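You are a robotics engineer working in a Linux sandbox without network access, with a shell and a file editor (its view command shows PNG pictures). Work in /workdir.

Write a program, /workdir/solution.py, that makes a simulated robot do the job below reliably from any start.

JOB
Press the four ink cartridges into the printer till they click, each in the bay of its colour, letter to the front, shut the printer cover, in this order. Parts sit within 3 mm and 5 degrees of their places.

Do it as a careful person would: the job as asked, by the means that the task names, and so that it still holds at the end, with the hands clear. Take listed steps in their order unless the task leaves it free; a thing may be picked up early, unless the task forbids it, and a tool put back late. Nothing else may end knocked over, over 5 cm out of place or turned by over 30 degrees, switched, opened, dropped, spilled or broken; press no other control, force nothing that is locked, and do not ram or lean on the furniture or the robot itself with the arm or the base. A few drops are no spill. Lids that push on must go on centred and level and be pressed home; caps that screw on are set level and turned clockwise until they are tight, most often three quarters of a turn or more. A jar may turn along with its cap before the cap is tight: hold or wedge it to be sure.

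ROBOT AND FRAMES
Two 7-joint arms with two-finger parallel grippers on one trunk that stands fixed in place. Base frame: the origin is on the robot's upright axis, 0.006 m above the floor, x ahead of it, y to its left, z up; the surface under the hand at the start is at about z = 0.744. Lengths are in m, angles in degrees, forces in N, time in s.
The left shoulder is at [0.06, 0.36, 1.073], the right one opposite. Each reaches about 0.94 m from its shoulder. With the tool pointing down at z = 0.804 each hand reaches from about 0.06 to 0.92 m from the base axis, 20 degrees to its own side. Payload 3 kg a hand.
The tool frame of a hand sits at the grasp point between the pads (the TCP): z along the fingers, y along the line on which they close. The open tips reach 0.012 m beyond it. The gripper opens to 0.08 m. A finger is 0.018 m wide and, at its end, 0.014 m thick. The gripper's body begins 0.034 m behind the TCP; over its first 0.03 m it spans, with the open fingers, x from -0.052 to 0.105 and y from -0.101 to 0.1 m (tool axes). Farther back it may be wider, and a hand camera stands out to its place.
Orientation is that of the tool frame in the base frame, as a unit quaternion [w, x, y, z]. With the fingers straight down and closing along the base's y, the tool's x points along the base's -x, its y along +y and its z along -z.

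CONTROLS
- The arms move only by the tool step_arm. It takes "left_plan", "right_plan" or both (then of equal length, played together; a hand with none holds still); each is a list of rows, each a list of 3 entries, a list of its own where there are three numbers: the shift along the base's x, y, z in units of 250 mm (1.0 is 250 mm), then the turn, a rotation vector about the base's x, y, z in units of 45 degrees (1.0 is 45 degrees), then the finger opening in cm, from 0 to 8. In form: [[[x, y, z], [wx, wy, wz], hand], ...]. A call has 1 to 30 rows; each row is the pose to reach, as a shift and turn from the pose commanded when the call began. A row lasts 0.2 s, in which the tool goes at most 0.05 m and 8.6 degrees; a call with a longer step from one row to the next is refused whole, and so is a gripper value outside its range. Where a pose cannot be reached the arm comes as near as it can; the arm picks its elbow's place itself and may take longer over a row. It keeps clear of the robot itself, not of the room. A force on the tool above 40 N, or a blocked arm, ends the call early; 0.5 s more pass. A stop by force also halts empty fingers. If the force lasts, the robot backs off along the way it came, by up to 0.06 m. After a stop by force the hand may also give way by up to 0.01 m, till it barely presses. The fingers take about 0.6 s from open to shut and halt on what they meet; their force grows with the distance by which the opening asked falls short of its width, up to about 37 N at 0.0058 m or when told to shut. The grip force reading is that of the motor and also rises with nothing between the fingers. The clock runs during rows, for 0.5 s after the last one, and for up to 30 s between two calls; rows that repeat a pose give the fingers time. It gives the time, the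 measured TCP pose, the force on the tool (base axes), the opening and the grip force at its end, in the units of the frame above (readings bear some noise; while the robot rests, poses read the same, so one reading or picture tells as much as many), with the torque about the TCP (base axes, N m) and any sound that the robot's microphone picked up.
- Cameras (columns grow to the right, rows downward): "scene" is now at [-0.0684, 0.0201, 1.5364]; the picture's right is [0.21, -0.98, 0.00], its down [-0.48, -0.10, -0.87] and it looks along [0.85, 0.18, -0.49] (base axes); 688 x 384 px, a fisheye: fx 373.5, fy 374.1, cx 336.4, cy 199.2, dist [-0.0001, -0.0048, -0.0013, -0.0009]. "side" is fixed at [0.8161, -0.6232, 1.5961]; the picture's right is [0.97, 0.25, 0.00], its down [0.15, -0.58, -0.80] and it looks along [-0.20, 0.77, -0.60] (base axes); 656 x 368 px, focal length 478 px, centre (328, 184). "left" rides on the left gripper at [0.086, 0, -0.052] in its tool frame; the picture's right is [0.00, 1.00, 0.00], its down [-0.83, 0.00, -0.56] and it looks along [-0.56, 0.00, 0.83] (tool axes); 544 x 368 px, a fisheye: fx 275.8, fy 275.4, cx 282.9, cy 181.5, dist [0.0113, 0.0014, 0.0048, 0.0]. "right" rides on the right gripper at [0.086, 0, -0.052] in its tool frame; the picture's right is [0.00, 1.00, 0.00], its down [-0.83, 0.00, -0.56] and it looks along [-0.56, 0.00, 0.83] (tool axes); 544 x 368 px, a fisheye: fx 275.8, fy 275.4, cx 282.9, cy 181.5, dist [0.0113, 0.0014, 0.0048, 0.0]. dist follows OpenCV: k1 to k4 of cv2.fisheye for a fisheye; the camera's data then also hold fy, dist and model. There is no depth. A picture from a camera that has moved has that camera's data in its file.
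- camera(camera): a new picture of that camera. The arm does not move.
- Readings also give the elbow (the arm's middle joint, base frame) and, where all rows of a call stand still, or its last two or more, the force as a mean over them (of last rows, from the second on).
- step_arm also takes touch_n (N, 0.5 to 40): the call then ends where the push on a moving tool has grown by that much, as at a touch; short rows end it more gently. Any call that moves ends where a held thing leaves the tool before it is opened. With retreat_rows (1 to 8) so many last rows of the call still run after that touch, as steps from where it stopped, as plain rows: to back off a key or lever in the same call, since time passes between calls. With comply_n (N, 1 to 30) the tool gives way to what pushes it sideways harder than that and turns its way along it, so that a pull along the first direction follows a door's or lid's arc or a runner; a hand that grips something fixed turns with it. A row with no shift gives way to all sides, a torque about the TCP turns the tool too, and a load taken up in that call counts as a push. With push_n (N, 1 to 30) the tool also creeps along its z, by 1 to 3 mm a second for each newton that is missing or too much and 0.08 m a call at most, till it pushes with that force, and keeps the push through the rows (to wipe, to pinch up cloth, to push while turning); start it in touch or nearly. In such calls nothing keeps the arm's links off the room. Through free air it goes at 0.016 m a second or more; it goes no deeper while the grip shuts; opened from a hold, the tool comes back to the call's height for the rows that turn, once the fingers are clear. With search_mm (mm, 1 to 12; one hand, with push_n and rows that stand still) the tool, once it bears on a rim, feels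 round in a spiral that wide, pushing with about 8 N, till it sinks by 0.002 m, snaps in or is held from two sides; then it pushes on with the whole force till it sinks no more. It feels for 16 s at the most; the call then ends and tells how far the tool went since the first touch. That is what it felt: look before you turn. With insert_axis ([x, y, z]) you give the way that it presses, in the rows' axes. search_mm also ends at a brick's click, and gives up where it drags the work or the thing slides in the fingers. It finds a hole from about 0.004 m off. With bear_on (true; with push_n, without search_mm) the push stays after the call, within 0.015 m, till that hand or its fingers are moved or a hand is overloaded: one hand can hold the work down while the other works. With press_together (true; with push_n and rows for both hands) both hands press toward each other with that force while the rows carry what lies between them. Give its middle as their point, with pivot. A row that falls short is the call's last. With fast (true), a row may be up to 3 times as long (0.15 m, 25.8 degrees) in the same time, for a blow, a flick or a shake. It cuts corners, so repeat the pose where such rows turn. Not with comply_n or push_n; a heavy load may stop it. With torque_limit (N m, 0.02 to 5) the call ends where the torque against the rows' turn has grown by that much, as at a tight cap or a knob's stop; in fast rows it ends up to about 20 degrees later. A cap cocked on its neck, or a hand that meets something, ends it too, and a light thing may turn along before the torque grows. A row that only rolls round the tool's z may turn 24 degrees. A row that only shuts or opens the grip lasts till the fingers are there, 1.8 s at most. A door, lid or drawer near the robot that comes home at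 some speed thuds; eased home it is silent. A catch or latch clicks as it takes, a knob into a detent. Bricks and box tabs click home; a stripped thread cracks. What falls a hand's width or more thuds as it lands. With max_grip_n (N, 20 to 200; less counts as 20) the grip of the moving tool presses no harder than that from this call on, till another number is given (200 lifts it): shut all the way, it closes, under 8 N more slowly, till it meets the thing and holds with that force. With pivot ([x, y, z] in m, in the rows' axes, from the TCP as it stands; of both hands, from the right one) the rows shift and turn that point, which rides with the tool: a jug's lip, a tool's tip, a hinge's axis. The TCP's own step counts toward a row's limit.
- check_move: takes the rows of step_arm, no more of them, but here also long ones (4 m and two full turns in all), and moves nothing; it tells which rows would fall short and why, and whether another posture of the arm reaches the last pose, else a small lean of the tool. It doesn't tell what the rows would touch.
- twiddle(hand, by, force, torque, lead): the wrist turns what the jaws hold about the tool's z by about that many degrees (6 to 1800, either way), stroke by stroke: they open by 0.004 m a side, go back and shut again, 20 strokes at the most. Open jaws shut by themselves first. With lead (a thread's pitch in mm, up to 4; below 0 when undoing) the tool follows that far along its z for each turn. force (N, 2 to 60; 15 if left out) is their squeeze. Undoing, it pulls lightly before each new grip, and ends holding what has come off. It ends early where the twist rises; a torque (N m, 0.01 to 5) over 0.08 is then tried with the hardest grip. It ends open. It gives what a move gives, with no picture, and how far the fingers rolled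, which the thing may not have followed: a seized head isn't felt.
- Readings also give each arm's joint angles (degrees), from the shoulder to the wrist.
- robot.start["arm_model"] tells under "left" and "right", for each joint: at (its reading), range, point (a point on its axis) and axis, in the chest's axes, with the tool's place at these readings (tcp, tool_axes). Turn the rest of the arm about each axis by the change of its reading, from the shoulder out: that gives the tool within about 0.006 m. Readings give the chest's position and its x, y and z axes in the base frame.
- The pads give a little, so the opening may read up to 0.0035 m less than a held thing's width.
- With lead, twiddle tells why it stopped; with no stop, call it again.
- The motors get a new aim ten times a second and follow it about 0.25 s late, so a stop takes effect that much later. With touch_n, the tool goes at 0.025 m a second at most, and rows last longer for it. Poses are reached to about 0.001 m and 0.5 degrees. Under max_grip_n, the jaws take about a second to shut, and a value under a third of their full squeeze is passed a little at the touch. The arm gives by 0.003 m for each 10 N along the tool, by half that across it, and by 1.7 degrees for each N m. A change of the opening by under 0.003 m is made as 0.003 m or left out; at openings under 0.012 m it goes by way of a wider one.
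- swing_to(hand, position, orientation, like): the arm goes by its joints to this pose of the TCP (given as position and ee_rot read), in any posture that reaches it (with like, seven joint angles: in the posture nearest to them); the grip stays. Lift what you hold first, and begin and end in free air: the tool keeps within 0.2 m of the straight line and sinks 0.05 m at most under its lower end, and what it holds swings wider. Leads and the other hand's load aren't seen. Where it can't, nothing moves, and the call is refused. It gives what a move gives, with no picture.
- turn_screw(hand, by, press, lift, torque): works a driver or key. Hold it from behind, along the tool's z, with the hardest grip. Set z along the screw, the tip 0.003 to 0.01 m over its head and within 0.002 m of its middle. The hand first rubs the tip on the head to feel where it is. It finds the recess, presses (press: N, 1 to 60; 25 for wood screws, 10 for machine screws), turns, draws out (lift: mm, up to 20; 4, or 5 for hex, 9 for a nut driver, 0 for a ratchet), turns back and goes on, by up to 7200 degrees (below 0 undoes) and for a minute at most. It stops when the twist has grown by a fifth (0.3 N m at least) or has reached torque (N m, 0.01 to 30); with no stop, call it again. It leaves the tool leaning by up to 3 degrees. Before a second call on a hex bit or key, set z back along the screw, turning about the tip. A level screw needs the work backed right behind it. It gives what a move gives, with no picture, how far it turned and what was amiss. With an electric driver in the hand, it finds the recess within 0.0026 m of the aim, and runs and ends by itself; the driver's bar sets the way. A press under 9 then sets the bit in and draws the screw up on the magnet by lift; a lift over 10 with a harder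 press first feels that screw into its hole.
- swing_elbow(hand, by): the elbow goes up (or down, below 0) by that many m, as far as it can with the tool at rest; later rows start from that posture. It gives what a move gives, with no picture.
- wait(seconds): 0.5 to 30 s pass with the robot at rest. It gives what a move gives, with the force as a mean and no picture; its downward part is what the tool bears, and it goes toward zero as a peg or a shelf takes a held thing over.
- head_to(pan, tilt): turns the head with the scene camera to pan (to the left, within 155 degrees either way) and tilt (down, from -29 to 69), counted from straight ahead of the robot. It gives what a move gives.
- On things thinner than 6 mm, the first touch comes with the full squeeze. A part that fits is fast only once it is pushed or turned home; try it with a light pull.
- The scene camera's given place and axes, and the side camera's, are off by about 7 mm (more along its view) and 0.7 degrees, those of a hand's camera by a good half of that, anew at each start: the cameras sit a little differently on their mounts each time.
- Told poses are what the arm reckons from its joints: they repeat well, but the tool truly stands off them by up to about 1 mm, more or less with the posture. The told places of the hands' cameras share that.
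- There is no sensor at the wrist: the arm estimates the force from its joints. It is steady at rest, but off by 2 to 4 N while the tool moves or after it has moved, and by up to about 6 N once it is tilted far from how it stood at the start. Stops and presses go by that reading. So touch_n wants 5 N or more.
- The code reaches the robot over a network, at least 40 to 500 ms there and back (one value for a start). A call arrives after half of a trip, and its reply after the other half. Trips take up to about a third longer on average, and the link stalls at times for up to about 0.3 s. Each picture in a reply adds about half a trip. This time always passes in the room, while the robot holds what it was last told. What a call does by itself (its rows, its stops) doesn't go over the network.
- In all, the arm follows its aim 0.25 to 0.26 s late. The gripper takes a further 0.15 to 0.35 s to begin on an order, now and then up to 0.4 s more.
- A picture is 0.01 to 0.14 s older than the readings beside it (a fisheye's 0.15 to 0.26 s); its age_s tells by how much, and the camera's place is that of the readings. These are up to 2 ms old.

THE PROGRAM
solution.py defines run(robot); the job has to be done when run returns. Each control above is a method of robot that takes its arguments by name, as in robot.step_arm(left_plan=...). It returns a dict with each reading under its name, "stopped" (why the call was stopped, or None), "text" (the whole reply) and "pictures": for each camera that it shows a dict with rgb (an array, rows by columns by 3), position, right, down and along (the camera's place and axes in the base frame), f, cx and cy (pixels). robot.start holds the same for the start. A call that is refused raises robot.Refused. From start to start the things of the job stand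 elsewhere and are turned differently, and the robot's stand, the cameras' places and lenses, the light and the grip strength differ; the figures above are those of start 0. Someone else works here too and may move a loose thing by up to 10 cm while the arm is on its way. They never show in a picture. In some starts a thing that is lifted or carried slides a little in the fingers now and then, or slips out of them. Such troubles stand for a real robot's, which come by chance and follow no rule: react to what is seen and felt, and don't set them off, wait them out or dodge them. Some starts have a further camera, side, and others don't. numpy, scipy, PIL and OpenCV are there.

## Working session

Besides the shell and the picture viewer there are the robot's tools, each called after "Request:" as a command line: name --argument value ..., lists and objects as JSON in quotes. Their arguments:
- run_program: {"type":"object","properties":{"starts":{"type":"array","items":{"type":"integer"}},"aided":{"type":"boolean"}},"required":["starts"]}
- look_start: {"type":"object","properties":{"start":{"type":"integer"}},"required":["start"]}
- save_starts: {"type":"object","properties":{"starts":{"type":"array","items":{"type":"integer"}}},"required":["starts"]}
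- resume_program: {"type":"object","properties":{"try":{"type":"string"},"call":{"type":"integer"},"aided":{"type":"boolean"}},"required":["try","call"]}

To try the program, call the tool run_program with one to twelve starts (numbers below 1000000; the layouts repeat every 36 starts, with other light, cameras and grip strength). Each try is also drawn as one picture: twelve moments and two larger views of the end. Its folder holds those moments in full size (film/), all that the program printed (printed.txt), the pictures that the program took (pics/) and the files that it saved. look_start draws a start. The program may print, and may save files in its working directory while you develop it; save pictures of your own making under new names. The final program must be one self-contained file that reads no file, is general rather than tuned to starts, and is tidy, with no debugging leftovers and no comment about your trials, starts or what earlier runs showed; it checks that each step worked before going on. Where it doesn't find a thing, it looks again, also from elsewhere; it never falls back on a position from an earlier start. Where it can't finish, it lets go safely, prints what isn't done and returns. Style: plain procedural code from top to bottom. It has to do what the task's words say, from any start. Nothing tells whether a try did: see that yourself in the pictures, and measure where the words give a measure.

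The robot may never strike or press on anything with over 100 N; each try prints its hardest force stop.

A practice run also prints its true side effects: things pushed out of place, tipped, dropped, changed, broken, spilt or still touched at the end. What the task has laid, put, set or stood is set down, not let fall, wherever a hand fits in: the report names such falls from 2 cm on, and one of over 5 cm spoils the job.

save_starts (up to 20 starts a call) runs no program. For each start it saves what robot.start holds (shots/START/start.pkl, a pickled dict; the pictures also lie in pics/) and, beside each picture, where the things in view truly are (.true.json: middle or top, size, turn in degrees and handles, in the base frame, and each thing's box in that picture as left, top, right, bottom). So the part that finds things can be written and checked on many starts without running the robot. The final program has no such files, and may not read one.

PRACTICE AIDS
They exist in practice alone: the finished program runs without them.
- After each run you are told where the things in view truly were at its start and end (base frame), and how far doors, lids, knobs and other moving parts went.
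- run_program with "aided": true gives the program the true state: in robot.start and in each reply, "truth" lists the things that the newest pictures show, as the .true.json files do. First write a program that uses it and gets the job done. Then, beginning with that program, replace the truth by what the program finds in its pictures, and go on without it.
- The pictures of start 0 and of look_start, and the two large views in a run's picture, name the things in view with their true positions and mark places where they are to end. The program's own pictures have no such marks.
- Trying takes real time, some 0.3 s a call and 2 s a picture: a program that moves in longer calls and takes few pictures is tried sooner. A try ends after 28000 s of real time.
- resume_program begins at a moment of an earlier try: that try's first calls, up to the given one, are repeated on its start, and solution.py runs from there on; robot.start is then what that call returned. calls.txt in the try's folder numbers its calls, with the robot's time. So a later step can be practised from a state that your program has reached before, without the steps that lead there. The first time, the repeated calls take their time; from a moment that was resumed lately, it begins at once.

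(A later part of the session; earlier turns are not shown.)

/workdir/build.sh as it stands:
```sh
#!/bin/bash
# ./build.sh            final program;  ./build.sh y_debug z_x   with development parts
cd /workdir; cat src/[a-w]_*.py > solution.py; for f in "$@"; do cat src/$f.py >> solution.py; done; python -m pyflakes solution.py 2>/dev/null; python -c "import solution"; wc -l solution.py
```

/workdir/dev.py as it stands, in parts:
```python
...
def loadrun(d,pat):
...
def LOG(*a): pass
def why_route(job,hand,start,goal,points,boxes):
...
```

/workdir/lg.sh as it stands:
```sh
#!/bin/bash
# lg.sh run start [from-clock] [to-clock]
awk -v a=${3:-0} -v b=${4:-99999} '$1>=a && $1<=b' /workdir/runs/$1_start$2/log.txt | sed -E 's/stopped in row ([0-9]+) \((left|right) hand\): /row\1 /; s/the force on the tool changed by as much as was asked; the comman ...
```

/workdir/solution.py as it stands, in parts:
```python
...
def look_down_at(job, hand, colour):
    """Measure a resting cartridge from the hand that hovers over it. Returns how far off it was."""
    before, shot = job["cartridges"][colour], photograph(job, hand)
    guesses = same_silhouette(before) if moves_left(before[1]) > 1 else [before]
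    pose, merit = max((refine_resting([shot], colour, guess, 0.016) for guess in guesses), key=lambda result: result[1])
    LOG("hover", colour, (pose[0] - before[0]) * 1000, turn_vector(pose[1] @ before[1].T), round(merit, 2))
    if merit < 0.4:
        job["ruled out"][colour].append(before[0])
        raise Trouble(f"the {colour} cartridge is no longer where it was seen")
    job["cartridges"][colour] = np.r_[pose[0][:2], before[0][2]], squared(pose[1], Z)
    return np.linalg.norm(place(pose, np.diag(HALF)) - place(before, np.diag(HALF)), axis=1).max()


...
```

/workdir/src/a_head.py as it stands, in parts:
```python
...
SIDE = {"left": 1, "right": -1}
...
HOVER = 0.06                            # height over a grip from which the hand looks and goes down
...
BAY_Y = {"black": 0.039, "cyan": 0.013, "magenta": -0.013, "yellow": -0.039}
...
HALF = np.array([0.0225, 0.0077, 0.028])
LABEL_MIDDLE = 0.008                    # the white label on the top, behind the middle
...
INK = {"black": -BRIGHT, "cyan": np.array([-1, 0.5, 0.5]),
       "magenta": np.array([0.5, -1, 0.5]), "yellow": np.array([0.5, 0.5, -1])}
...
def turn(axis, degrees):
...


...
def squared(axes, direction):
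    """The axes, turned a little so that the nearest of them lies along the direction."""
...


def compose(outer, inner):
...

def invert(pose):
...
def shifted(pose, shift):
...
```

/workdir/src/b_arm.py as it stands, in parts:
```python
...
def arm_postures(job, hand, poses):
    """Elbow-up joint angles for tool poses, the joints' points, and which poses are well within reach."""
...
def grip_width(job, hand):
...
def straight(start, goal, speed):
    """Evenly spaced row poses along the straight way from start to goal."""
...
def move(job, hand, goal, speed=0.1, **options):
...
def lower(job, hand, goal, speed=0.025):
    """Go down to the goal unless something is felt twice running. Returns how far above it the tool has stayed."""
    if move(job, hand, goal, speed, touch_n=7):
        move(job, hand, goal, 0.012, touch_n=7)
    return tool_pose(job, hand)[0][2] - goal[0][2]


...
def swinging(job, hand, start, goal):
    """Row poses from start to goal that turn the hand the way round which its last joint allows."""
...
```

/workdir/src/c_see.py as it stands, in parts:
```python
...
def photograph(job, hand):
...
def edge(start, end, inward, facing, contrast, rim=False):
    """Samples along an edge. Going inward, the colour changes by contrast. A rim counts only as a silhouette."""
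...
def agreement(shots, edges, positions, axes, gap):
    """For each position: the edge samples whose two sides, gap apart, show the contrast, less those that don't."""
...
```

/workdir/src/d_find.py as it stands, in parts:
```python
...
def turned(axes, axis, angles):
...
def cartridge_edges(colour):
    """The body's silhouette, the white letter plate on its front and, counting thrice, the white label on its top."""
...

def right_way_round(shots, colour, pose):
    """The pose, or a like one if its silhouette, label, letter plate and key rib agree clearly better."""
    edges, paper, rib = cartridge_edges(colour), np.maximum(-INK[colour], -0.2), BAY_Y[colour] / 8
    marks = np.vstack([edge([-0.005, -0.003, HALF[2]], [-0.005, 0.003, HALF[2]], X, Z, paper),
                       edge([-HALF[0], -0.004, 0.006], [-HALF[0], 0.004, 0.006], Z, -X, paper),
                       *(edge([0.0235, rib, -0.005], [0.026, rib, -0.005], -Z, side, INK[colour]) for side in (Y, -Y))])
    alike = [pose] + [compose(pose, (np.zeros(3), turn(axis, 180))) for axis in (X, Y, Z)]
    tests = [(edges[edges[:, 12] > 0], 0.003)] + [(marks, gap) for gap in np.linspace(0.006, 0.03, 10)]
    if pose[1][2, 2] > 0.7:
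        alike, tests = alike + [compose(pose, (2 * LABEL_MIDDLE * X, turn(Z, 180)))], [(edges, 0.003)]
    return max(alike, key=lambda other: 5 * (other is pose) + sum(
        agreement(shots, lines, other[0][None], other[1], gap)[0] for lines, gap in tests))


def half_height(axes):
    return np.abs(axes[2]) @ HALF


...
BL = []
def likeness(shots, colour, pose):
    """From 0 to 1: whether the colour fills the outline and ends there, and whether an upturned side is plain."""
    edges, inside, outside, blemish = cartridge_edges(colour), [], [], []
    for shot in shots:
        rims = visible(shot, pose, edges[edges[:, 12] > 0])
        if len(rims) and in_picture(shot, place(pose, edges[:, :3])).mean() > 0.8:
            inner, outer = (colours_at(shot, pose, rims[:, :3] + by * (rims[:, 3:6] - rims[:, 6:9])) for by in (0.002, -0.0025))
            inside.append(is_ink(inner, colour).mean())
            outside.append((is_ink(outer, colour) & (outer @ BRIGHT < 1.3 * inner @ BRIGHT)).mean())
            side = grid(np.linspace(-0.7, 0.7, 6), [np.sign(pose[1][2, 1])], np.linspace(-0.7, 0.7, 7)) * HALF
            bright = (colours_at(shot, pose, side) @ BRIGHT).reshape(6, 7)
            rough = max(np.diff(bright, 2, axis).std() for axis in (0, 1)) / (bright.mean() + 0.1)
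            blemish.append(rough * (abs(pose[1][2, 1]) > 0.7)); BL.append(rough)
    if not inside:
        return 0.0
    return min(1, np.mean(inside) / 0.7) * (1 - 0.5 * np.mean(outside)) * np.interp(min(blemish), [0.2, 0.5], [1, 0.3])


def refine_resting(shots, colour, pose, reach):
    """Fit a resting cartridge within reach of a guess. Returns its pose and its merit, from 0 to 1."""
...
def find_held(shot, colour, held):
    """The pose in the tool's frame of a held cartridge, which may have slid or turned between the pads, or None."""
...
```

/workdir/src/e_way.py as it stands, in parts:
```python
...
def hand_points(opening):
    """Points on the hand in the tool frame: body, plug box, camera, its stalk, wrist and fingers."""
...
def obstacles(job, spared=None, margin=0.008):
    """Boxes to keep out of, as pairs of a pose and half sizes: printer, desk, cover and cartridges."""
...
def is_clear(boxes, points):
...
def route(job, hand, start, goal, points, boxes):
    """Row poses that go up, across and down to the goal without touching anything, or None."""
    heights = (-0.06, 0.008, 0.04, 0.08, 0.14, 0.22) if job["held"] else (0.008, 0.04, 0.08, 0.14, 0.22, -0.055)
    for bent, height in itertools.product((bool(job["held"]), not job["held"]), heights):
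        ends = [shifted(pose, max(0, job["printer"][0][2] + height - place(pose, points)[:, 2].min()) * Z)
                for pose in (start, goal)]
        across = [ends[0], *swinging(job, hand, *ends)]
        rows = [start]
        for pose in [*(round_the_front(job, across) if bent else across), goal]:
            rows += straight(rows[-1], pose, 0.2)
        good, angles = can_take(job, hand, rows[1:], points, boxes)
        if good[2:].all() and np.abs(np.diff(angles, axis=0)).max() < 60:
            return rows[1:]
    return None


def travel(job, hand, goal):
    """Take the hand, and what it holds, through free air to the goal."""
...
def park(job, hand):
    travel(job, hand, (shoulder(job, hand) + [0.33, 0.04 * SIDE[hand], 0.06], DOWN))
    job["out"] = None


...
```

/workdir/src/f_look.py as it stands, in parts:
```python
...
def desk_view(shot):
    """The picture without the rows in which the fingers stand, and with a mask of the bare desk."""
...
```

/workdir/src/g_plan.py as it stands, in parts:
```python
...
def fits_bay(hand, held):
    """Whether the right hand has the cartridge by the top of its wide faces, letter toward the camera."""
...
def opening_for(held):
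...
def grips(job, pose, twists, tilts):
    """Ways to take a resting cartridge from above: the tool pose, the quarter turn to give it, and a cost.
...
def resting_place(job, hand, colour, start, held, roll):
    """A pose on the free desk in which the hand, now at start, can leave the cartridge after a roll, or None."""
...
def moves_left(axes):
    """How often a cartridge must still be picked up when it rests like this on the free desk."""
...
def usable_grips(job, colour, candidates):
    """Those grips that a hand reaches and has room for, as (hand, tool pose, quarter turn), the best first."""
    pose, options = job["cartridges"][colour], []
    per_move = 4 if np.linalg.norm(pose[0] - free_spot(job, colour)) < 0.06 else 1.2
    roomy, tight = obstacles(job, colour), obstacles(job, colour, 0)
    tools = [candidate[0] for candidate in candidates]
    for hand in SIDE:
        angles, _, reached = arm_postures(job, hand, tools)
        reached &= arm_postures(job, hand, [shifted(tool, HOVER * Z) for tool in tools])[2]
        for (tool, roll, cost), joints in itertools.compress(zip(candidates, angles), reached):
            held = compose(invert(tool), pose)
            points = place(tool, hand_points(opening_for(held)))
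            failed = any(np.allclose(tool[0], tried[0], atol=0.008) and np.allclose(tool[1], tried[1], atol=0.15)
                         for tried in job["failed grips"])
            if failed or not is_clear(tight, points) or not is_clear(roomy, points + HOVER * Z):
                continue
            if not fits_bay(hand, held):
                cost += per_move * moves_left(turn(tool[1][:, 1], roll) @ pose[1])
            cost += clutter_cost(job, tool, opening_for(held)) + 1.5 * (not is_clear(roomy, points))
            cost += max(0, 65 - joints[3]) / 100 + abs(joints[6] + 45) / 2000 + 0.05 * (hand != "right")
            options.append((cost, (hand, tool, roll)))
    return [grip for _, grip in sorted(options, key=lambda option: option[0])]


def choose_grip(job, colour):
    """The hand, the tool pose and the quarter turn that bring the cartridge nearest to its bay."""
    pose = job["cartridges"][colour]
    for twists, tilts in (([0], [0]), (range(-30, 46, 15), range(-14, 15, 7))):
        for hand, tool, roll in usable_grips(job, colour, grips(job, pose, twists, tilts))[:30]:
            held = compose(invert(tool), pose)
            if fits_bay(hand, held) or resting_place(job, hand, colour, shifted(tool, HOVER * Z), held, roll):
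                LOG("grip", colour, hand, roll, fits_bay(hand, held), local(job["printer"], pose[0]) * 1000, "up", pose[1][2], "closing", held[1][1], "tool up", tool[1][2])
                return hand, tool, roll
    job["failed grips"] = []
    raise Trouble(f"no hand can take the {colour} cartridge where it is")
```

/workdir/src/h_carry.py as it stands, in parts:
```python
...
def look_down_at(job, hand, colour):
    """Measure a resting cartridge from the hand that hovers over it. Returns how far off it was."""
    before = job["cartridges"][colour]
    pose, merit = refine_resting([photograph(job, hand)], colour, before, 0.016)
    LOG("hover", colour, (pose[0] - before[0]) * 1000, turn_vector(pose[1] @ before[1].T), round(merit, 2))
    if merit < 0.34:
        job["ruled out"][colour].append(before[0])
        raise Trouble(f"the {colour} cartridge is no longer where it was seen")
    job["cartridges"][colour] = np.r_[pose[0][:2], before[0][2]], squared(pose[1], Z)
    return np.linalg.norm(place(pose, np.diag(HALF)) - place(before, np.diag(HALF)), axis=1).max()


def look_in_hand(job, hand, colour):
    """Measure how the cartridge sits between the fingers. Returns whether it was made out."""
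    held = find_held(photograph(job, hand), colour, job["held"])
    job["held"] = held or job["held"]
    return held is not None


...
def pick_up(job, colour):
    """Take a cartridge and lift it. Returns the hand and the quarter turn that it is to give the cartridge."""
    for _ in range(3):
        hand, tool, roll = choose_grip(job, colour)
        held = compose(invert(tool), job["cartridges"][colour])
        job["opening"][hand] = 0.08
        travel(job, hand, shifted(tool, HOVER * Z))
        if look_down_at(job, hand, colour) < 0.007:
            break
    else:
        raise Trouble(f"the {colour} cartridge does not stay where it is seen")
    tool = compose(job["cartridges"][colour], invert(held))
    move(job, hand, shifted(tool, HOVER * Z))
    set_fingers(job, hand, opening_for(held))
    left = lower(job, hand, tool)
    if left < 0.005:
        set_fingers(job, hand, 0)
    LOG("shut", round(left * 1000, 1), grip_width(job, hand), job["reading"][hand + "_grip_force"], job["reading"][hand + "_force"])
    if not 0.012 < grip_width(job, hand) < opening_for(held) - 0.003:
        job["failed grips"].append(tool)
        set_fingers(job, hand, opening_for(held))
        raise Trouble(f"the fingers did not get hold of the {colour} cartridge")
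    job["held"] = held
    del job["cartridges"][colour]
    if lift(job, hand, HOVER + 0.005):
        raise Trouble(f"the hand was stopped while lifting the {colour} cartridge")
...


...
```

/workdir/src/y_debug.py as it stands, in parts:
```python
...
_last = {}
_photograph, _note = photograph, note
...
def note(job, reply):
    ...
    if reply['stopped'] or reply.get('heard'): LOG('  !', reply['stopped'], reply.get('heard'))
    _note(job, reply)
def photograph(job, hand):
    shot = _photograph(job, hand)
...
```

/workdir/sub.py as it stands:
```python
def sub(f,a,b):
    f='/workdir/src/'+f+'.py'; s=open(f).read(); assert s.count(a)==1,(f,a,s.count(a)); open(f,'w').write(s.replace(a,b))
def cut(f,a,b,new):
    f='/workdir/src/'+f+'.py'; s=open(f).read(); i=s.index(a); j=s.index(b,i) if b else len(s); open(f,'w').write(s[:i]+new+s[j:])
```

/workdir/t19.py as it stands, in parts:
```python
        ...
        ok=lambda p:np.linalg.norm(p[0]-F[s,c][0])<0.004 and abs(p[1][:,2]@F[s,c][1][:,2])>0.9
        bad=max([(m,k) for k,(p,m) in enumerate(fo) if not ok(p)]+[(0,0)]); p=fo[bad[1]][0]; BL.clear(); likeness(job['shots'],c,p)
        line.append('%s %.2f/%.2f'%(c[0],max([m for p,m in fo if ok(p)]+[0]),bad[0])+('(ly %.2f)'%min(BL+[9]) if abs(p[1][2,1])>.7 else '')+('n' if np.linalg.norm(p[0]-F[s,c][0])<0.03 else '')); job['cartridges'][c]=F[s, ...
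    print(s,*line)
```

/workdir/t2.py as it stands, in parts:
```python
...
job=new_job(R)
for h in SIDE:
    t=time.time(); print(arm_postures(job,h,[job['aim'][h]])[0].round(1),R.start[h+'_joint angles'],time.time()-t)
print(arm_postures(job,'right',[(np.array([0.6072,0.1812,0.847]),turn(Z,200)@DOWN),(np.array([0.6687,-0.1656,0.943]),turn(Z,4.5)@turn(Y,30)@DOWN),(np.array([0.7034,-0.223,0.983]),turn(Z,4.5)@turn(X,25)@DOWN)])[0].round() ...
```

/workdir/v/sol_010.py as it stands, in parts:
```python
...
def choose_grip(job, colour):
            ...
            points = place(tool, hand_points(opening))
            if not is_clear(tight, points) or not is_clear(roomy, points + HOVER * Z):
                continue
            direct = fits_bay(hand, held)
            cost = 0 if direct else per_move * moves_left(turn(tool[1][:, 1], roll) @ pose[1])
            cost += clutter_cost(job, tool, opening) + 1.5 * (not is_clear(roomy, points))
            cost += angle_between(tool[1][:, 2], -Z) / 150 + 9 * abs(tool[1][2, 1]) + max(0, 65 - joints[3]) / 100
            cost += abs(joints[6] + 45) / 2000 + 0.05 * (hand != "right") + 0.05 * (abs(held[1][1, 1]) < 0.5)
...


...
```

View /workdir/v/a.png

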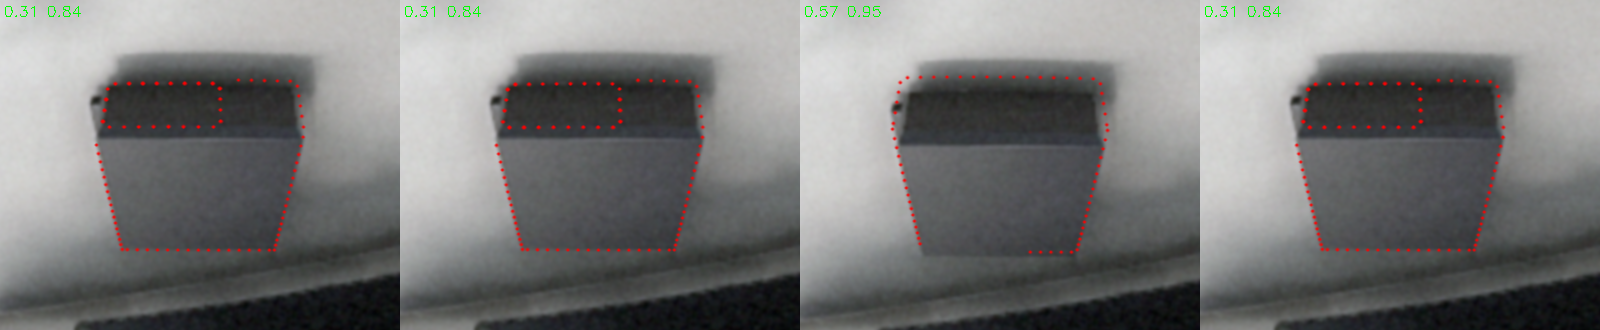

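```bash
cd /workdir && python - <<'E'
from sub import *
cut('d_find','def right_way_round','def half_height','''def cartridge_marks(colour):
    """Short lines from which label, letter plate and key rib stretch away. A black rib is too like a shadow."""
    paper, rib = np.maximum(-INK[colour], -0.2), BAY_Y[colour] / 8
    marks = [edge([-0.005, -0.003, HALF[2]], [-0.005, 0.003, HALF[2]], X, Z, paper),
             edge([-HALF[0], -0.004, 0.006], [-HALF[0], 0.004, 0.006], Z, -X, paper)] * 3
    if colour != "black":
        marks += [edge([0.0235, rib, -0.005], [0.026, rib, -0.005], -Z, side, INK[colour]) for side in (Y, -Y)]
    return np.vstack(marks)


def right_way_round(shots, colour, pose):
    """The pose, or one with the same silhouette or the same place of the label if that agrees clearly better."""
    edges = cartridge_edges(colour)
    alike = [pose] + [compose(pose, (np.zeros(3), turn(axis, 180))) for axis in (X, Y, Z)]
    if pose[1][2, 2] > 0.7:
        alike, tests = alike + [compose(pose, (2 * LABEL_MIDDLE * X, turn(Z, 180)))], [(edges, 0.003)]
    else:
        tests = [(edges[edges[:, 12] > 0], 0.003)] + [(cartridge_marks(colour), gap) for gap in np.linspace(0.006, 0.03, 10)]
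    return max(alike, key=lambda other: 5 * (other is pose) + sum(
        agreement(shots, lines, other[0][None], other[1], gap)[0] for lines, gap in tests))


''')
sub('h_carry','''    before = job["cartridges"][colour]
    pose, merit = refine_resting([photograph(job, hand)], colour, before, 0.016)
''','''    before, shot = job["cartridges"][colour], photograph(job, hand)
    guesses = [(before[0], axes) for axes in turned(before[1], Z, (0, 180) if moves_left(before[1]) == 1 else (0,))]
    pose, merit = max((refine_resting([shot], colour, guess, 0.016) for guess in guesses), key=lambda result: result[1])
''')
sub('d_find','; BL.append(rough)','')
sub('d_find','BL = []\n','')
sub('d_find','np.interp(min(blemish), [0.2, 0.5], [1, 0.3])','np.interp(min(blemish), [0.15, 0.4], [1, 0.3])')
# grip: width check, squaring, failed grips as a cost, second touch firmer, parking
sub('h_carry','''    if not 0.012 < grip_width(job, hand) < opening_for(held) - 0.003:
''','''    excess = grip_width(job, hand) - 2 * HALF[np.abs(held[1][1]).argmax()]
    if not -0.003 < excess < 0.007:
''')
sub('h_carry','''    job["held"] = held
    del''','''    job["held"] = (held[0] * [1, 0, 1], squared(held[1], Y)) if excess < 0.0015 else held
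    del''')
sub('b_arm','move(job, hand, goal, 0.012, touch_n=7)','move(job, hand, goal, 0.012, touch_n=11)')
sub('e_way','[0.33, 0.04 * SIDE[hand], 0.06]','[0.3, 0.12 * SIDE[hand], 0.24]')
sub('y_debug','''    _note(job, reply)
''','''    if 'short' in reply['text'] or 'reach' in reply['text']: LOG('  TEXT', reply['text'][:300].replace('\\n', ' '))
    _note(job, reply)
''')
E
sed -i "s/; BL.clear(); likeness(job\['shots'\],c,p)//; s/'(ly %.2f)'%min(BL+\[9\])/'ly'/" t19.py
cat > t22.py <<'E'
from dev import *
import dev
for d in sorted(glob.glob('runs/014_*')):
    line=[]
    def L(_,c,dp,r,m): line.append(f"{os.path.basename(shot['file'])[:2]}{c[0]}{m:.2f}"+(f"({dp[0]:.0f},{dp[2]:.0f},{r.round()})" if np.linalg.norm(dp)>2.5 or np.linalg.norm(r)>3 else ''))
    dev.LOG=L
    for shot in loadrun(d,'*_look_in_hand'):
        h=shot['job']['held']; find_held(shot,shot['job']['colour'],(h[0]*[1,0,1],squared(h[1],Y)))
    print(d[5:],*line)
E
(OMP_NUM_THREADS=1 python t22.py & OMP_NUM_THREADS=1 python t21.py h | grep -o " [0-9][0-9][bcmy][0-9?]\{4\}" | tr -d '\n'; wait)
```

```text
 26y1111 27y0000 28y2222 32y1111 33y0000 34y2222 50y1111 51y0000 52y2222 56y1111 57y3333 58y0000 62y1111 63y0000 64y2222 20y0000 24y0000 25y1111 26y0000 30c3333 31c1111 32c0000 34c00?0 40m0000 49y0000 50y2222 51y0000 55y0000 56y2222 57y3333 64b1122 13m1111 24y0333 26y1111 27y0?00 61y3033 73y1111 85c????014_start0 07y0.87(1,7,[-0. -1. -0.]) 08y0.89 09y0.74 11b0.66 12b0.57 13b0.61 19m0.63 21m0.91 22m0.77 23m0.80 25c0.90(0,-3,[ 0. -0. -0.]) 27c0.86 28c0.77 29c0.75
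014_start10 07y0.85(1,-3,[ 0. -2. -0.]) 09y0.90 10y0.85 11y0.80 13b0.67(3,-3,[-0. -2. -0.]) 15b0.63 16b0.56(2,4,[0. 1. 0.]) 17b0.49 18b0.57(-3,-1,[  0. -12.   0.]) 19b0.55 20b0.59 21b0.57 23m0.81 25m0.88(0,5,[ 0. -0.  0.]) 26m0.85 27m0.80 29c0.66 35c0.87(-0,5,[-0.  1.  0.]) 36c0.81 37c0.78
014_start14 07b0.66 08b0.56 09b0.60 11m0.61 13m0.88 14m0.90 15m0.86 21c0.79 23c0.93 24c0.85 25c0.78
014_start21 15y0.93 16y0.88 17y0.83 19b0.70 20b0.59 21b0.64(-3,1,[ 0. -2. -0.]) 23c0.69 25c0.93 26c0.90 27c0.78 29m0.68(7,-2,[ 0.  2. -0.]) 34m0.95(-2,3,[0. 0. 0.]) 35m0.87 36m0.80
014_start5 11m0.81 33c0.84(-1,5,[-0. -2.  0.]) 35c0.92 37c0.92 38c0.92 39c0.80 41m0.94 43m0.90 44m0.87 45m0.82
014_start7 07b0.59 08b0.60 09b0.66 11m0.61 12m0.64 15m0.91 16m0.89 17m0.78 19c0.84 21c0.93 22c0.81 23c0.75 25y0.99 28y0.95 30y0.93 31y0.86 32y0.82
```

```bash
cd /workdir && python - <<'E'
from sub import *
sub('h_carry','''    guesses = [(before[0], axes) for axes in turned(before[1], Z, (0, 180) if moves_left(before[1]) == 1 else (0,))]
    pose, merit = max((refine_resting([shot], colour, guess, 0.016) for guess in guesses), key=lambda result: result[1])
''','''    same, reverse = (refine_resting([shot], colour, (before[0], axes), 0.016) for axes in turned(before[1], Z, (0, 180)))
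    pose, merit = reverse if reverse[1] > same[1] + 0.12 else same
''')
sub('g_plan','''            failed = any(np.allclose(tool[0], tried[0], atol=0.008) and np.allclose(tool[1], tried[1], atol=0.15)
                         for tried in job["failed grips"])
            if failed or not is_clear(tight, points) or not is_clear(roomy, points + HOVER * Z):
                continue
''','''            if not is_clear(tight, points) or not is_clear(roomy, points + HOVER * Z):
                continue
            for position, axes in job["failed grips"]:
                if np.linalg.norm(tool[0] - position) < 0.02 and abs(tool[1][:, 1] @ axes[:, 1]) > 0.98:
                    cost += 1.5 + 2 * np.allclose(tool[1], axes, atol=0.25)
''')
sub('g_plan','''            held = compose(invert(tool), pose)
            if fits_bay(hand, held) or resting_place(job, hand, colour, shifted(tool, HOVER * Z), held, roll):
''','''            held, over = compose(invert(tool), pose), shifted(tool, HOVER * Z)
            if (route(job, hand, job["aim"][hand], over, hand_points(0.08), obstacles(job))
                    and (fits_bay(hand, held) or resting_place(job, hand, colour, over, held, roll))):
''')
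sub('g_plan','''    job["failed grips"] = []
''','')
sub('h_carry','''        job["opening"][hand] = 0.08
        travel(job, hand, shifted(tool, HOVER * Z))
''','''        job["opening"][hand] = 0.08
        job["failed grips"].append(tool)
        travel(job, hand, shifted(tool, HOVER * Z))
        job["failed grips"].pop()
''')
sub('w_run','< 10:','< 20:')
E
cat > t23.py <<'E'
from dev import *
import dev
job,job['shots']=loadrun('runs/014_start5','45_*')[0]['job'],None
job['shots']=[desk_view(s) for s in loadrun('runs/014_start5','2[789]_*')]
job['held']=None; job['failed grips']=[]; job['aim']['right']=shifted(job['aim']['right'],0.025*Z)
hand,tool,roll=usable_grips(job,'black',grips(job,job['cartridges']['black'],[0],[0]))[0]
print(tool); why_route(job,hand,job['aim'][hand],shifted(tool,HOVER*Z),hand_points(0.08),obstacles(job))
print(choose_grip(job,'black'))
E
python t23.py
```

```text
(array([ 0.52, -0.4 ,  0.78]), array([[-0.87,  0.29,  0.39],
       [ 0.26,  0.96, -0.12],
       [-0.41, -0.  , -0.91]]))
    .......... [37.  6. 21. 10. 85. 11. 68.] [ -4.   9.  -1. 136.  -5.  23.   5.]
    ........... [43.  7. 28. 10. 77. 11. 60.] [ -5.   5.  -0. 136.  -5.  27.   4.]
    ............. [46.  8. 33. 10. 69. 11. 54.] [ -5.   6.  -0. 126.  -2.  40.  -2.]
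    ................. [46.  8. 32. 10. 71. 11. 55.] [ -5.  15.   0. 102.   1.  62. -12.]
    ..................... [49.  9. 37. 11. 61. 11. 47.] [ -5.  14.   0. 101.   1.  64. -12.]
('right', (array([ 0.53, -0.4 ,  0.78]), array([[-0.87,  0.29,  0.39],
       [ 0.26,  0.96, -0.12],
       [-0.41, -0.  , -0.91]])), 0)
```

```bash
cd /workdir && cat >> t23.py <<'E'
rows=swinging(job,hand,job['aim'][hand],shifted(tool,0.13*Z))+straight(shifted(tool,0.13*Z),tool,0.1)
a,_,g=arm_postures(job,hand,rows); print(np.c_[a.round(),g]); print(job['arms']['right']['range'].T)
E
python t23.py | tail -18
```

```text
('right', (array([ 0.53, -0.4 ,  0.78]), array([[-0.87,  0.29,  0.39],
       [ 0.26,  0.96, -0.12],
       [-0.41, -0.  , -0.91]])), 0)
[[ -5.  18.  -0. 119.  -1.  38.  -7.   1.]
 [ -5.  14.  -0. 128.  -2.  30.  -2.   1.]
 [ -4.   9.  -1. 137.  -6.  22.   5.   1.]
 [ -4.   6.  -1. 144. -11.  14.  14.   1.]
 [ -6.   3.  -2. 151. -24.   7.  29.   1.]
 [-12.   1.  -1. 154. -54.   2.  58.   1.]
 [ -8.   5.  -7. 151. -69.   0.  71.   1.]
 [ 38.  10. -39. 158.   4.  -9.  13.   1.]
 [ 22.  13. -20. 157.  17. -12.   2.   1.]
 [ 15.  16. -14. 156.  15. -16.   5.   1.]
 [ 12.  20. -11. 155.  12. -18.   7.   1.]
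 [ 10.  24.  -9. 154.  10. -21.   9.   1.]
 [  8.  28.  -8. 153.   9. -24.  10.   1.]]
[[-164.  -99. -164.    6. -164.  -33. -209.]
 [ 164.   99.  164.  174.  164.  179.  119.]]
```

```bash
cd /workdir && python - <<'E'
from sub import *
sub('e_way','np.abs(np.diff(angles, axis=0)).max() < 60','np.all(np.abs(np.diff(angles[:, 6])) < 150)')
sub('y_debug','''    _note(job, reply)
''','''    for h in SIDE:
        q = np.array(reply[h + '_joint angles'])
        if (abs(q[2]) > 55 or abs(q[4]) > 75) and np.abs(q - _last.get(h, 0)).max() > 15: LOG('  POSTURE', h, q.round()); _last[h] = q
    _note(job, reply)
''')
E
./build.sh y_debug; cat > tr.sh <<'E'
#!/bin/bash
# tr.sh run : troubles of all starts of a run
for d in /workdir/runs/$1_start*; do s=${d##*start}; echo "== $s picks $(grep -c ' shut ' $d/log.txt)"; /workdir/lg.sh $1 $s | grep "TROUBLE\|searched\|TEXT\|POSTURE\|force on" | sed 's/TROUBLE the //; s/ cartridge//; s/ out of the fingers//; s/np.float64//g' | cut -c1-${2:-110}; done
E
chmod +x tr.sh
```

```text
1149 solution.py
```

Request:
run_program --starts '[5,14,16,34,13,9,18,22]'

```text
start 5: the program ran to its end; ended at 948 s after 469 calls; force stops 0; side effects: none; picture: runs/015_start5/film.png
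truly, at the start (base frame, m): ink cartridge middle [0.589, -0.066, 0.791], turned 98.0 degrees; ink cartridge middle [0.599, -0.137, 0.791], turned 98.0 degrees; ink cartridge middle [0.597, -0.101, 0.791], turned -82.0 degrees; ink cartridge middle [0.575, 0.022, 0.766], turned 162.0 degrees; printer cover middle [0.775, -0.345, 0.973], turned to 106.1 degrees (shut 0.0, open 125.0)
truly, at the end (base frame, m): ink cartridge middle [0.685, -0.366, 0.858], turned -84.0 degrees; ink cartridge middle [0.688, -0.392, 0.858], turned -84.0 degrees; ink cartridge middle [0.691, -0.418, 0.858], turned -84.0 degrees; ink cartridge middle [0.575, 0.022, 0.766], turned 162.0 degrees; printer cover middle [0.775, -0.345, 0.973], turned to 106.4 degrees (shut 0.0, open 125.0)
truly, parts that move: printer cover turns from 0 (shut) to 125 (open) degrees: 106.1 at the start, 106.1 to 106.4 on the way, 106.4 at the end; end desk cable flap turns from 0 (shut) to 95 (open) degrees: 17.7 at the start, 17.7 to 17.7 on the way, 17.7 at the end
Not done: the yellow cartridge is not in its bay.
Not done: the cover is not shut.

start 14: the program ran to its end; ended at 548 s after 275 calls; force stops 0; side effects: none; picture: runs/015_start14/film.png
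truly, at the start (base frame, m): ink cartridge middle [0.62, 0.236, 0.777], turned 100.0 degrees; ink cartridge middle [0.632, 0.165, 0.777], turned 100.0 degrees; ink cartridge middle [0.629, 0.201, 0.777], turned -80.0 degrees; ink cartridge middle [0.475, 0.294, 0.752], turned -176.0 degrees; printer cover middle [0.822, -0.038, 0.949], turned to 124.3 degrees (shut 0.0, open 125.0)
truly, at the end (base frame, m): ink cartridge middle [0.712, -0.069, 0.845], turned -80.0 degrees; ink cartridge middle [0.717, -0.095, 0.844], turned -80.0 degrees; ink cartridge middle [0.721, -0.12, 0.845], turned -80.0 degrees; ink cartridge middle [0.726, -0.146, 0.844], turned -80.0 degrees; printer cover middle [0.704, -0.058, 0.882], turned to -0.0 degrees (shut 0.0, open 125.0)
truly, parts that move: printer cover turns from 0 (shut) to 125 (open) degrees: 124.3 at the start, -0 to 124.9 on the way, -0 at the end; end desk cable flap turns from 0 (shut) to 95 (open) degrees: -0 at the start, -0 to -0 on the way, -0 at the end
Done.

start 16: the program ran to its end; ended at 568 s after 308 calls; force stops 0; side effects: none; picture: runs/015_start16/film.png
truly, at the start (base frame, m): ink cartridge middle [0.791, 0.019, 0.759], turned 164.0 degrees; ink cartridge middle [0.564, -0.011, 0.784], turned 60.0 degrees; ink cartridge middle [0.584, 0.019, 0.784], turned -120.0 degrees; ink cartridge middle [0.62, 0.081, 0.784], turned -120.0 degrees; printer cover middle [0.799, -0.276, 0.962], turned to 115.9 degrees (shut 0.0, open 125.0)
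truly, at the end (base frame, m): ink cartridge middle [0.695, -0.279, 0.851], turned -95.0 degrees; ink cartridge middle [0.693, -0.305, 0.852], turned -95.0 degrees; ink cartridge middle [0.691, -0.331, 0.851], turned -95.0 degrees; ink cartridge middle [0.689, -0.357, 0.851], turned -95.0 degrees; printer cover middle [0.69, -0.267, 0.889], turned to -0.0 degrees (shut 0.0, open 125.0)
truly, parts that move: printer cover turns from 0 (shut) to 125 (open) degrees: 115.9 at the start, -0 to 117.3 on the way, -0 at the end; end desk cable flap turns from 0 (shut) to 95 (open) degrees: 15.3 at the start, 15.3 to 15.3 on the way, 15.3 at the end
Done.

start 34: the program ran to its end; ended at 409 s after 203 calls; force stops 0; side effects: hd blue b was pushed out of place; hd green b was pushed out of place; picture: runs/015_start34/film.png
truly, at the start (base frame, m): ink cartridge middle [0.666, 0.041, 0.775], turned 130.0 degrees; ink cartridge middle [0.713, -0.014, 0.775], turned 130.0 degrees; ink cartridge middle [0.692, 0.015, 0.775], turned -50.0 degrees; ink cartridge middle [0.601, 0.114, 0.75], turned 124.0 degrees; printer cover middle [0.885, -0.232, 0.95], turned to 120.0 degrees (shut 0.0, open 125.0)
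truly, at the end (base frame, m): ink cartridge middle [0.781, -0.267, 0.843], turned -78.0 degrees; ink cartridge middle [0.787, -0.292, 0.843], turned -78.0 degrees; ink cartridge middle [0.792, -0.318, 0.843], turned -77.0 degrees; ink cartridge middle [0.631, 0.184, 0.75], turned 130.0 degrees; printer cover middle [0.886, -0.232, 0.95], turned to 120.5 degrees (shut 0.0, open 125.0)
truly, parts that move: printer cover turns from 0 (shut) to 125 (open) degrees: 120 at the start, 120 to 120.5 on the way, 120.5 at the end; end desk cable flap turns from 0 (shut) to 95 (open) degrees: -0 at the start, -0 to -0 on the way, -0 at the end
Not done: the yellow cartridge is not in its bay.
Not done: the cover is not shut.

start 13: the program ran to its end; ended at 385 s after 197 calls; force stops 1, the hardest at 40 N; side effects: none; picture: runs/015_start13/film.png
truly, at the start (base frame, m): ink cartridge middle [0.667, 0.196, 0.762], turned 15.0 degrees; ink cartridge middle [0.735, 0.004, 0.787], turned 89.0 degrees; ink cartridge middle [0.738, 0.04, 0.787], turned -91.0 degrees; ink cartridge middle [0.739, 0.112, 0.787], turned -91.0 degrees; printer cover middle [0.864, -0.22, 0.967], turned to 110.7 degrees (shut 0.0, open 125.0)
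truly, at the end (base frame, m): ink cartridge middle [0.767, -0.228, 0.855], turned -93.0 degrees; ink cartridge middle [0.766, -0.254, 0.854], turned -93.0 degrees; ink cartridge middle [0.764, -0.28, 0.854], turned -92.0 degrees; ink cartridge middle [0.763, -0.306, 0.855], turned -93.0 degrees; printer cover middle [0.761, -0.216, 0.892], turned to -0.0 degrees (shut 0.0, open 125.0)
truly, parts that move: printer cover turns from 0 (shut) to 125 (open) degrees: 110.7 at the start, -0 to 111.1 on the way, -0 at the end; end desk cable flap turns from 0 (shut) to 95 (open) degrees: -0 at the start, -0 to -0 on the way, -0 at the end
Done.

start 9: the program ran to its end; ended at 877 s after 360 calls; force stops 0; side effects: none; picture: runs/015_start9/film.png
truly, at the start (base frame, m): ink cartridge middle [0.55, 0.064, 0.767], turned -99.0 degrees; ink cartridge middle [0.647, -0.02, 0.792], turned 96.0 degrees; ink cartridge middle [0.646, 0.016, 0.792], turned -84.0 degrees; ink cartridge middle [0.638, 0.088, 0.792], turned -84.0 degrees; printer cover middle [0.811, -0.222, 0.974], turned to 106.6 degrees (shut 0.0, open 125.0)
truly, at the end (base frame, m): ink cartridge middle [0.722, -0.249, 0.859], turned -81.0 degrees; ink cartridge middle [0.727, -0.274, 0.859], turned -81.0 degrees; ink cartridge middle [0.731, -0.3, 0.859], turned -80.0 degrees; ink cartridge middle [0.736, -0.326, 0.859], turned -80.0 degrees; printer cover middle [0.714, -0.238, 0.896], turned to -0.0 degrees (shut 0.0, open 125.0)
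truly, parts that move: printer cover turns from 0 (shut) to 125 (open) degrees: 106.6 at the start, -0 to 107.2 on the way, -0 at the end; end desk cable flap turns from 0 (shut) to 95 (open) degrees: 16.3 at the start, 16.3 to 16.3 on the way, 16.3 at the end
Done.

start 18: the program ran to its end; ended at 2709 s after 1310 calls; force stops 1, the hardest at 58 N; side effects: hd green b was pushed out of place; picture: runs/015_start18/film.png
truly, at the start (base frame, m): ink cartridge middle [0.544, 0.205, 0.759], turned 130.0 degrees; ink cartridge middle [0.698, 0.056, 0.784], turned 88.0 degrees; ink cartridge middle [0.703, 0.092, 0.784], turned -92.0 degrees; ink cartridge middle [0.705, 0.164, 0.784], turned -92.0 degrees; printer cover middle [0.841, -0.157, 0.964], turned to 110.9 degrees (shut 0.0, open 125.0)
truly, at the end (base frame, m): ink cartridge middle [0.746, -0.181, 0.851], turned -83.0 degrees; ink cartridge middle [0.749, -0.208, 0.851], turned -83.0 degrees; ink cartridge middle [0.752, -0.233, 0.851], turned -82.0 degrees; ink cartridge middle [0.356, 0.255, 0.779], turned -168.0 degrees; printer cover middle [0.842, -0.157, 0.964], turned to 112.0 degrees (shut 0.0, open 125.0)
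truly, parts that move: printer cover turns from 0 (shut) to 125 (open) degrees: 110.9 at the start, 110.9 to 112 on the way, 112 at the end; end desk cable flap turns from 0 (shut) to 95 (open) degrees: -0 at the start, -0 to -0 on the way, -0 at the end
Not done: the yellow cartridge is not in its bay.
Not done: the cover is not shut.

start 22: the program ran to its end; ended at 366 s after 190 calls; force stops 0; side effects: none; picture: runs/015_start22/film.png
truly, at the start (base frame, m): ink cartridge middle [0.696, 0.177, 0.783], turned 77.0 degrees; ink cartridge middle [0.68, 0.107, 0.783], turned 77.0 degrees; ink cartridge middle [0.691, 0.141, 0.783], turned -103.0 degrees; ink cartridge middle [0.813, 0.243, 0.778], turned -104.0 degrees; printer cover middle [0.846, -0.163, 0.955], turned to 123.2 degrees (shut 0.0, open 125.0)
truly, at the end (base frame, m): ink cartridge middle [0.734, -0.148, 0.85], turned -104.0 degrees; ink cartridge middle [0.727, -0.173, 0.85], turned -104.0 degrees; ink cartridge middle [0.721, -0.198, 0.85], turned -104.0 degrees; ink cartridge middle [0.715, -0.224, 0.85], turned -104.0 degrees; printer cover middle [0.73, -0.134, 0.887], turned to -0.0 degrees (shut 0.0, open 125.0)
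truly, parts that move: printer cover turns from 0 (shut) to 125 (open) degrees: 123.2 at the start, -0 to 123.9 on the way, -0 at the end; end desk cable flap turns from 0 (shut) to 95 (open) degrees: 7.7 at the start, 7.7 to 7.7 on the way, 7.7 at the end
Done.
```

```bash
cd /workdir && ./tr.sh 015 90 | awk '{k=$0; sub(/^[0-9]+ #[0-9]+ /,"",k); if(k!=p) print; p=k}' | head -70
```

```text
== 13 picks 7
181 #15 ! row2 the force on the tool passed its limit at 40 N (the readings are from after
237 #17 POSTURE right [-82. -34. 120. 128. 44. 43. -8.]
252 #18 POSTURE right [-132. -51. 123. 83. 44. 70. -11.]
282 #22 POSTURE right [-102. -74. 127. 67. 46. 43. 28.]
298 #23 POSTURE right [-124. -35. 144. 132. 108. 79. 25.]
312 #24 POSTURE right [-91. -27. 128. 129. 34. 39. 10.]
327 #25 POSTURE right [-134. -48. 130. 82. 38. 68. -6.]
356 #29 POSTURE right [-155. -55. 133. 46. 38. 78. -95.]
366 #29 POSTURE right [-126. -32. 123. 102. 31. 60. -101.]
== 14 picks 11
243 #18 cyan slipped
254 #18 POSTURE left [ 146. -50. -110. 97. -44. 80. 27.]
257 #19 POSTURE left [ 118. -43. -104. 112. -41. 73. 28.]
286 #22 cyan slipped
297 #22 POSTURE left [ 146. -50. -110. 97. -44. 79. 27.]
300 #23 POSTURE left [ 118. -42. -105. 112. -41. 73. 28.]
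311 #25 POSTURE left [ 136. -56. -122. 110. -34. 94. 30.]
329 #26 POSTURE left [ 122. -80. -100. 131. -49. 69. -36.]
332 #26 POSTURE left [ 125. -83. -110. 133. -56. 49. -73.]
365 #28 yellow slipped
379 #29 POSTURE left [ 60. 29. -63. 114. 27. 66. -19.]
383 #30 POSTURE left [ 92. 11. -70. 130. 12. 58. -9.]
392 #31 POSTURE left [ 79. 23. -49. 142. 79. 39. -133.]
410 #32 POSTURE left [ 67. 36. -40. 136. 100. 85. 18.]
== 16 picks 9
266 #21 black was not made out in the hand
382 #29 POSTURE right [-80. -12. 114. 149. 24. 28. 41.]
390 #30 POSTURE right [-98. -23. 135. 146. 45. 23. 26.]
393 #30 POSTURE right [-79. -11. 112. 149. 22. 28. 42.]
442 #38 searched ((0.009761115235253411), (0.0035343562892243842), (0.5362286302756267))
448 #38 POSTURE right [-91. -21. 128. 147. 40. 26. 37.]
471 #40 POSTURE right [-76. -13. 110. 149. 26. 29. 47.]
495 #42 searched ((0.009817817196507744), (0.0036084859945329), (0.8660629576830773))
550 #48 POSTURE right [-65. 24. 71. 117. -27. 57. -65.]
561 #48 POSTURE right [-46. 32. 59. 120. -38. 48. -50.]
568 #48 POSTURE right [-138. 52. 148. 116. -27. 110. 12.]
== 18 picks 30
98 #8 yellow slipped
214 #21 POSTURE left [-136. 53. 148. 116. -27. 110. 13.]
269 #25 POSTURE left [-23. 61. 57. 92. -42. 48. -50.]
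286 #26 POSTURE left [ -16. 64. 69. 111. -62. 79. -159.]
303 #27 POSTURE left [-120. 55. 145. 133. -30. 100. -28.]
306 #27 POSTURE left [-137. 53. 148. 116. -27. 110. 12.]
353 #31 POSTURE right [ 4. 69. 57. 82. -38. 48. -60.]
371 #33 black slipped
372 #33 POSTURE right [-12. 49. 60. 114. -21. 22. -4.]
378 #33 POSTURE right [-128. 57. 146. 115. -31. 114. 18.]
383 #33 POSTURE left [-127. -47. 140. 72. 27. 82. -13.]
386 #34 POSTURE left [-126. -34. 131. 97. 26. 72. -16.]
390 #35 POSTURE left [-106. -23. 132. 111. 18. 65. -12.]
412 #36 POSTURE left [-132. 55. 147. 115. -29. 112. 16.]
416 #36 POSTURE right [-40. 58. 60. 64. -44. 92. 19.]
420 #37 POSTURE right [-76. 37. 86. 121. -37. 73. 27.]
424 #38 POSTURE right [-48. 40. 80. 113. -39. 75. 27.]
429 #39 POSTURE right [-119. 63. 145. 114. -36. 118. 24.]
434 #39 POSTURE left [-102. -24. 136. 105. 18. 69. -12.]
438 #40 POSTURE left [-105. 10. 125. 136. -9. 60. 7.]
442 #41 POSTURE left [-134. -32. 124. 101. 26. 73. -17.]
445 #42 POSTURE left [-131. -44. 135. 78. 28. 82. -14.]
458 #44 POSTURE left [-133. -28. 138. 127. 49. 57. -156.]
473 #46 black slipped
479 #46 POSTURE left [-116. -58. 118. 71. 46. 88. -21.]
482 #47 POSTURE left [-113. -50. 110. 96. 44. 81. -27.]
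486 #48 POSTURE left [-86. -43. 106. 109. 41. 75. -27.]
510 #49 POSTURE right [-44. 64. 70. 64. -54. 95. 21.]
514 #50 POSTURE right [-76. 53. 91. 119. -50. 82. 36.]
517 #51 POSTURE right [-50. 53. 87. 112. -50. 83. 34.]
523 #52 POSTURE right [-112. 67. 145. 113. -39. 122. 30.]
531 #53 POSTURE left [-66. -41. 80. 134. 40. 72. -32.]
```

```bash
cd /workdir && ./tr.sh 015 100 | grep -v POSTURE | awk '{k=$0; sub(/^[0-9]+ #[0-9]+ /,"",k); if(k!=p) print; p=k}' | sed -n '11,70p'; grep -c POSTURE runs/015_*/log.txt | tr '\n' ' '
```

```text
98 #8 yellow slipped
371 #33 black slipped
1177 #129 black is no longer where it was seen
1385 #157 black slipped
1729 #196 black does not stay where it is seen
1848 #211 ! row7 the force on the tool passed its limit at 58 N (the readings are from after the sto
1861 #212 black is no longer where it was seen
1966 #224 black slipped
2138 #244 searched ((0.01078088114934286), (0.0042065932004879195), (0.5936084400843677))
2186 #250 black slipped
2513 #288 black was not found
2690 #304 searched ((0.011710794969765192), (0.0022583208827281864), (0.8453361401573003))
2702 #305 yellow was not found
== 22 picks 7
== 34 picks 5
299 #20 TEXT clock: 299.4 left_position: [0.5017, 0.0161, 0.8554] left_ee_rot: [-0.102, 0.615, 0.732
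301 #20 left hand was stopped on its way (the arm fell short)
304 #20 TEXT clock: 304.2 left_position: [0.5014, 0.0164, 0.9152] left_ee_rot: [-0.102, 0.612, 0.735
306 #20 left hand was stopped on its way (the arm fell short)
309 #20 TEXT clock: 309.0 left_position: [0.5021, 0.0172, 0.9738] left_ee_rot: [-0.105, 0.615, 0.731
310 #20 left hand was stopped on its way (the arm fell short)
314 #20 TEXT clock: 313.9 left_position: [0.5022, 0.0171, 1.0332] left_ee_rot: [-0.109, 0.618, 0.727
315 #20 yellow slipped
320 #20 TEXT clock: 319.5 left_position: [0.521, 0.0131, 1.0815] left_ee_rot: [-0.089, 0.591, 0.76, 
321 #20 left hand was stopped on its way (the arm fell short)
323 #20 TEXT clock: 322.8 left_position: [0.5218, 0.0148, 1.1221] left_ee_rot: [-0.089, 0.589, 0.762
324 #20 TEXT clock: 324.2 left_position: [0.534, 0.0121, 1.1094] left_ee_rot: [-0.078, 0.568, 0.785,
326 #20 left hand was stopped on its way (the arm fell short)
327 #20 TEXT clock: 327.1 left_position: [0.5347, 0.0143, 1.1301] left_ee_rot: [-0.074, 0.568, 0.786
330 #20 TEXT clock: 329.9 left_position: [0.5426, 0.0126, 1.1223] left_ee_rot: [-0.068, 0.555, 0.799
331 #20 left hand was stopped on its way (the arm fell short)
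333 #20 TEXT clock: 332.6 left_position: [0.5435, 0.0141, 1.1335] left_ee_rot: [-0.068, 0.551, 0.802
335 #20 TEXT clock: 335.4 left_position: [0.5565, 0.0115, 1.1169] left_ee_rot: [-0.057, 0.528, 0.823
337 #20 left hand was stopped on its way (the arm fell short)
338 #20 TEXT clock: 338.2 left_position: [0.5574, 0.0123, 1.1276] left_ee_rot: [-0.055, 0.527, 0.824
341 #20 TEXT clock: 340.9 left_position: [0.5621, 0.0114, 1.1235] left_ee_rot: [-0.053, 0.521, 0.83,
342 #20 left hand was stopped on its way (the arm fell short)
343 #20 TEXT clock: 343.4 left_position: [0.563, 0.0128, 1.1304] left_ee_rot: [-0.052, 0.521, 0.83, 
346 #20 TEXT clock: 346.2 left_position: [0.5698, 0.0124, 1.1236] left_ee_rot: [-0.048, 0.505, 0.842
348 #20 left hand was stopped on its way (the arm fell short)
349 #20 TEXT clock: 348.7 left_position: [0.5697, 0.0128, 1.1289] left_ee_rot: [-0.048, 0.505, 0.842
352 #20 TEXT clock: 351.5 left_position: [0.5729, 0.012, 1.1244] left_ee_rot: [-0.045, 0.5, 0.847, 0
353 #20 left hand was stopped on its way (the arm fell short)
354 #20 TEXT clock: 354.0 left_position: [0.574, 0.0136, 1.1299] left_ee_rot: [-0.045, 0.5, 0.847, 0
357 #20 TEXT clock: 356.8 left_position: [0.5772, 0.0132, 1.1256] left_ee_rot: [-0.042, 0.492, 0.853
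358 #20 left hand was stopped on its way (the arm fell short)
359 #20 TEXT clock: 359.4 left_position: [0.5773, 0.0138, 1.1312] left_ee_rot: [-0.042, 0.492, 0.853
362 #20 TEXT clock: 362.2 left_position: [0.5809, 0.0131, 1.1269] left_ee_rot: [-0.038, 0.484, 0.858
364 #20 left hand was stopped on its way (the arm fell short)
365 #20 TEXT clock: 364.7 left_position: [0.5814, 0.0142, 1.1326] left_ee_rot: [-0.038, 0.485, 0.858
368 #20 TEXT clock: 367.5 left_position: [0.5851, 0.0142, 1.1282] left_ee_rot: [-0.036, 0.476, 0.864
369 #20 left hand was stopped on its way (the arm fell short)
370 #20 TEXT clock: 370.0 left_position: [0.5854, 0.0151, 1.1338] left_ee_rot: [-0.036, 0.477, 0.864
373 #20 TEXT clock: 373.0 left_position: [0.5886, 0.0149, 1.1292] left_ee_rot: [-0.033, 0.469, 0.869
374 #20 left hand was stopped on its way (the arm fell short)
376 #20 TEXT clock: 375.6 left_position: [0.5892, 0.0159, 1.1347] left_ee_rot: [-0.032, 0.469, 0.869
378 #20 TEXT clock: 378.3 left_position: [0.5922, 0.0149, 1.1302] left_ee_rot: [-0.034, 0.462, 0.873
380 #20 left hand was stopped on its way (the arm fell short)
381 #20 TEXT clock: 380.8 left_position: [0.5925, 0.0161, 1.136] left_ee_rot: [-0.034, 0.462, 0.873,
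384 #20 TEXT clock: 383.6 left_position: [0.5957, 0.0154, 1.1317] left_ee_rot: [-0.03, 0.455, 0.878,
runs/015_start13/log.txt:8 runs/015_start14/log.txt:11 runs/015_start16/log.txt:8 runs/015_start18/log.txt:240 runs/015_start22/log.txt:2 runs/015_start34/log.txt:5 runs/015_start5/log.txt:3 runs/015_start9/log.txt:12 
```

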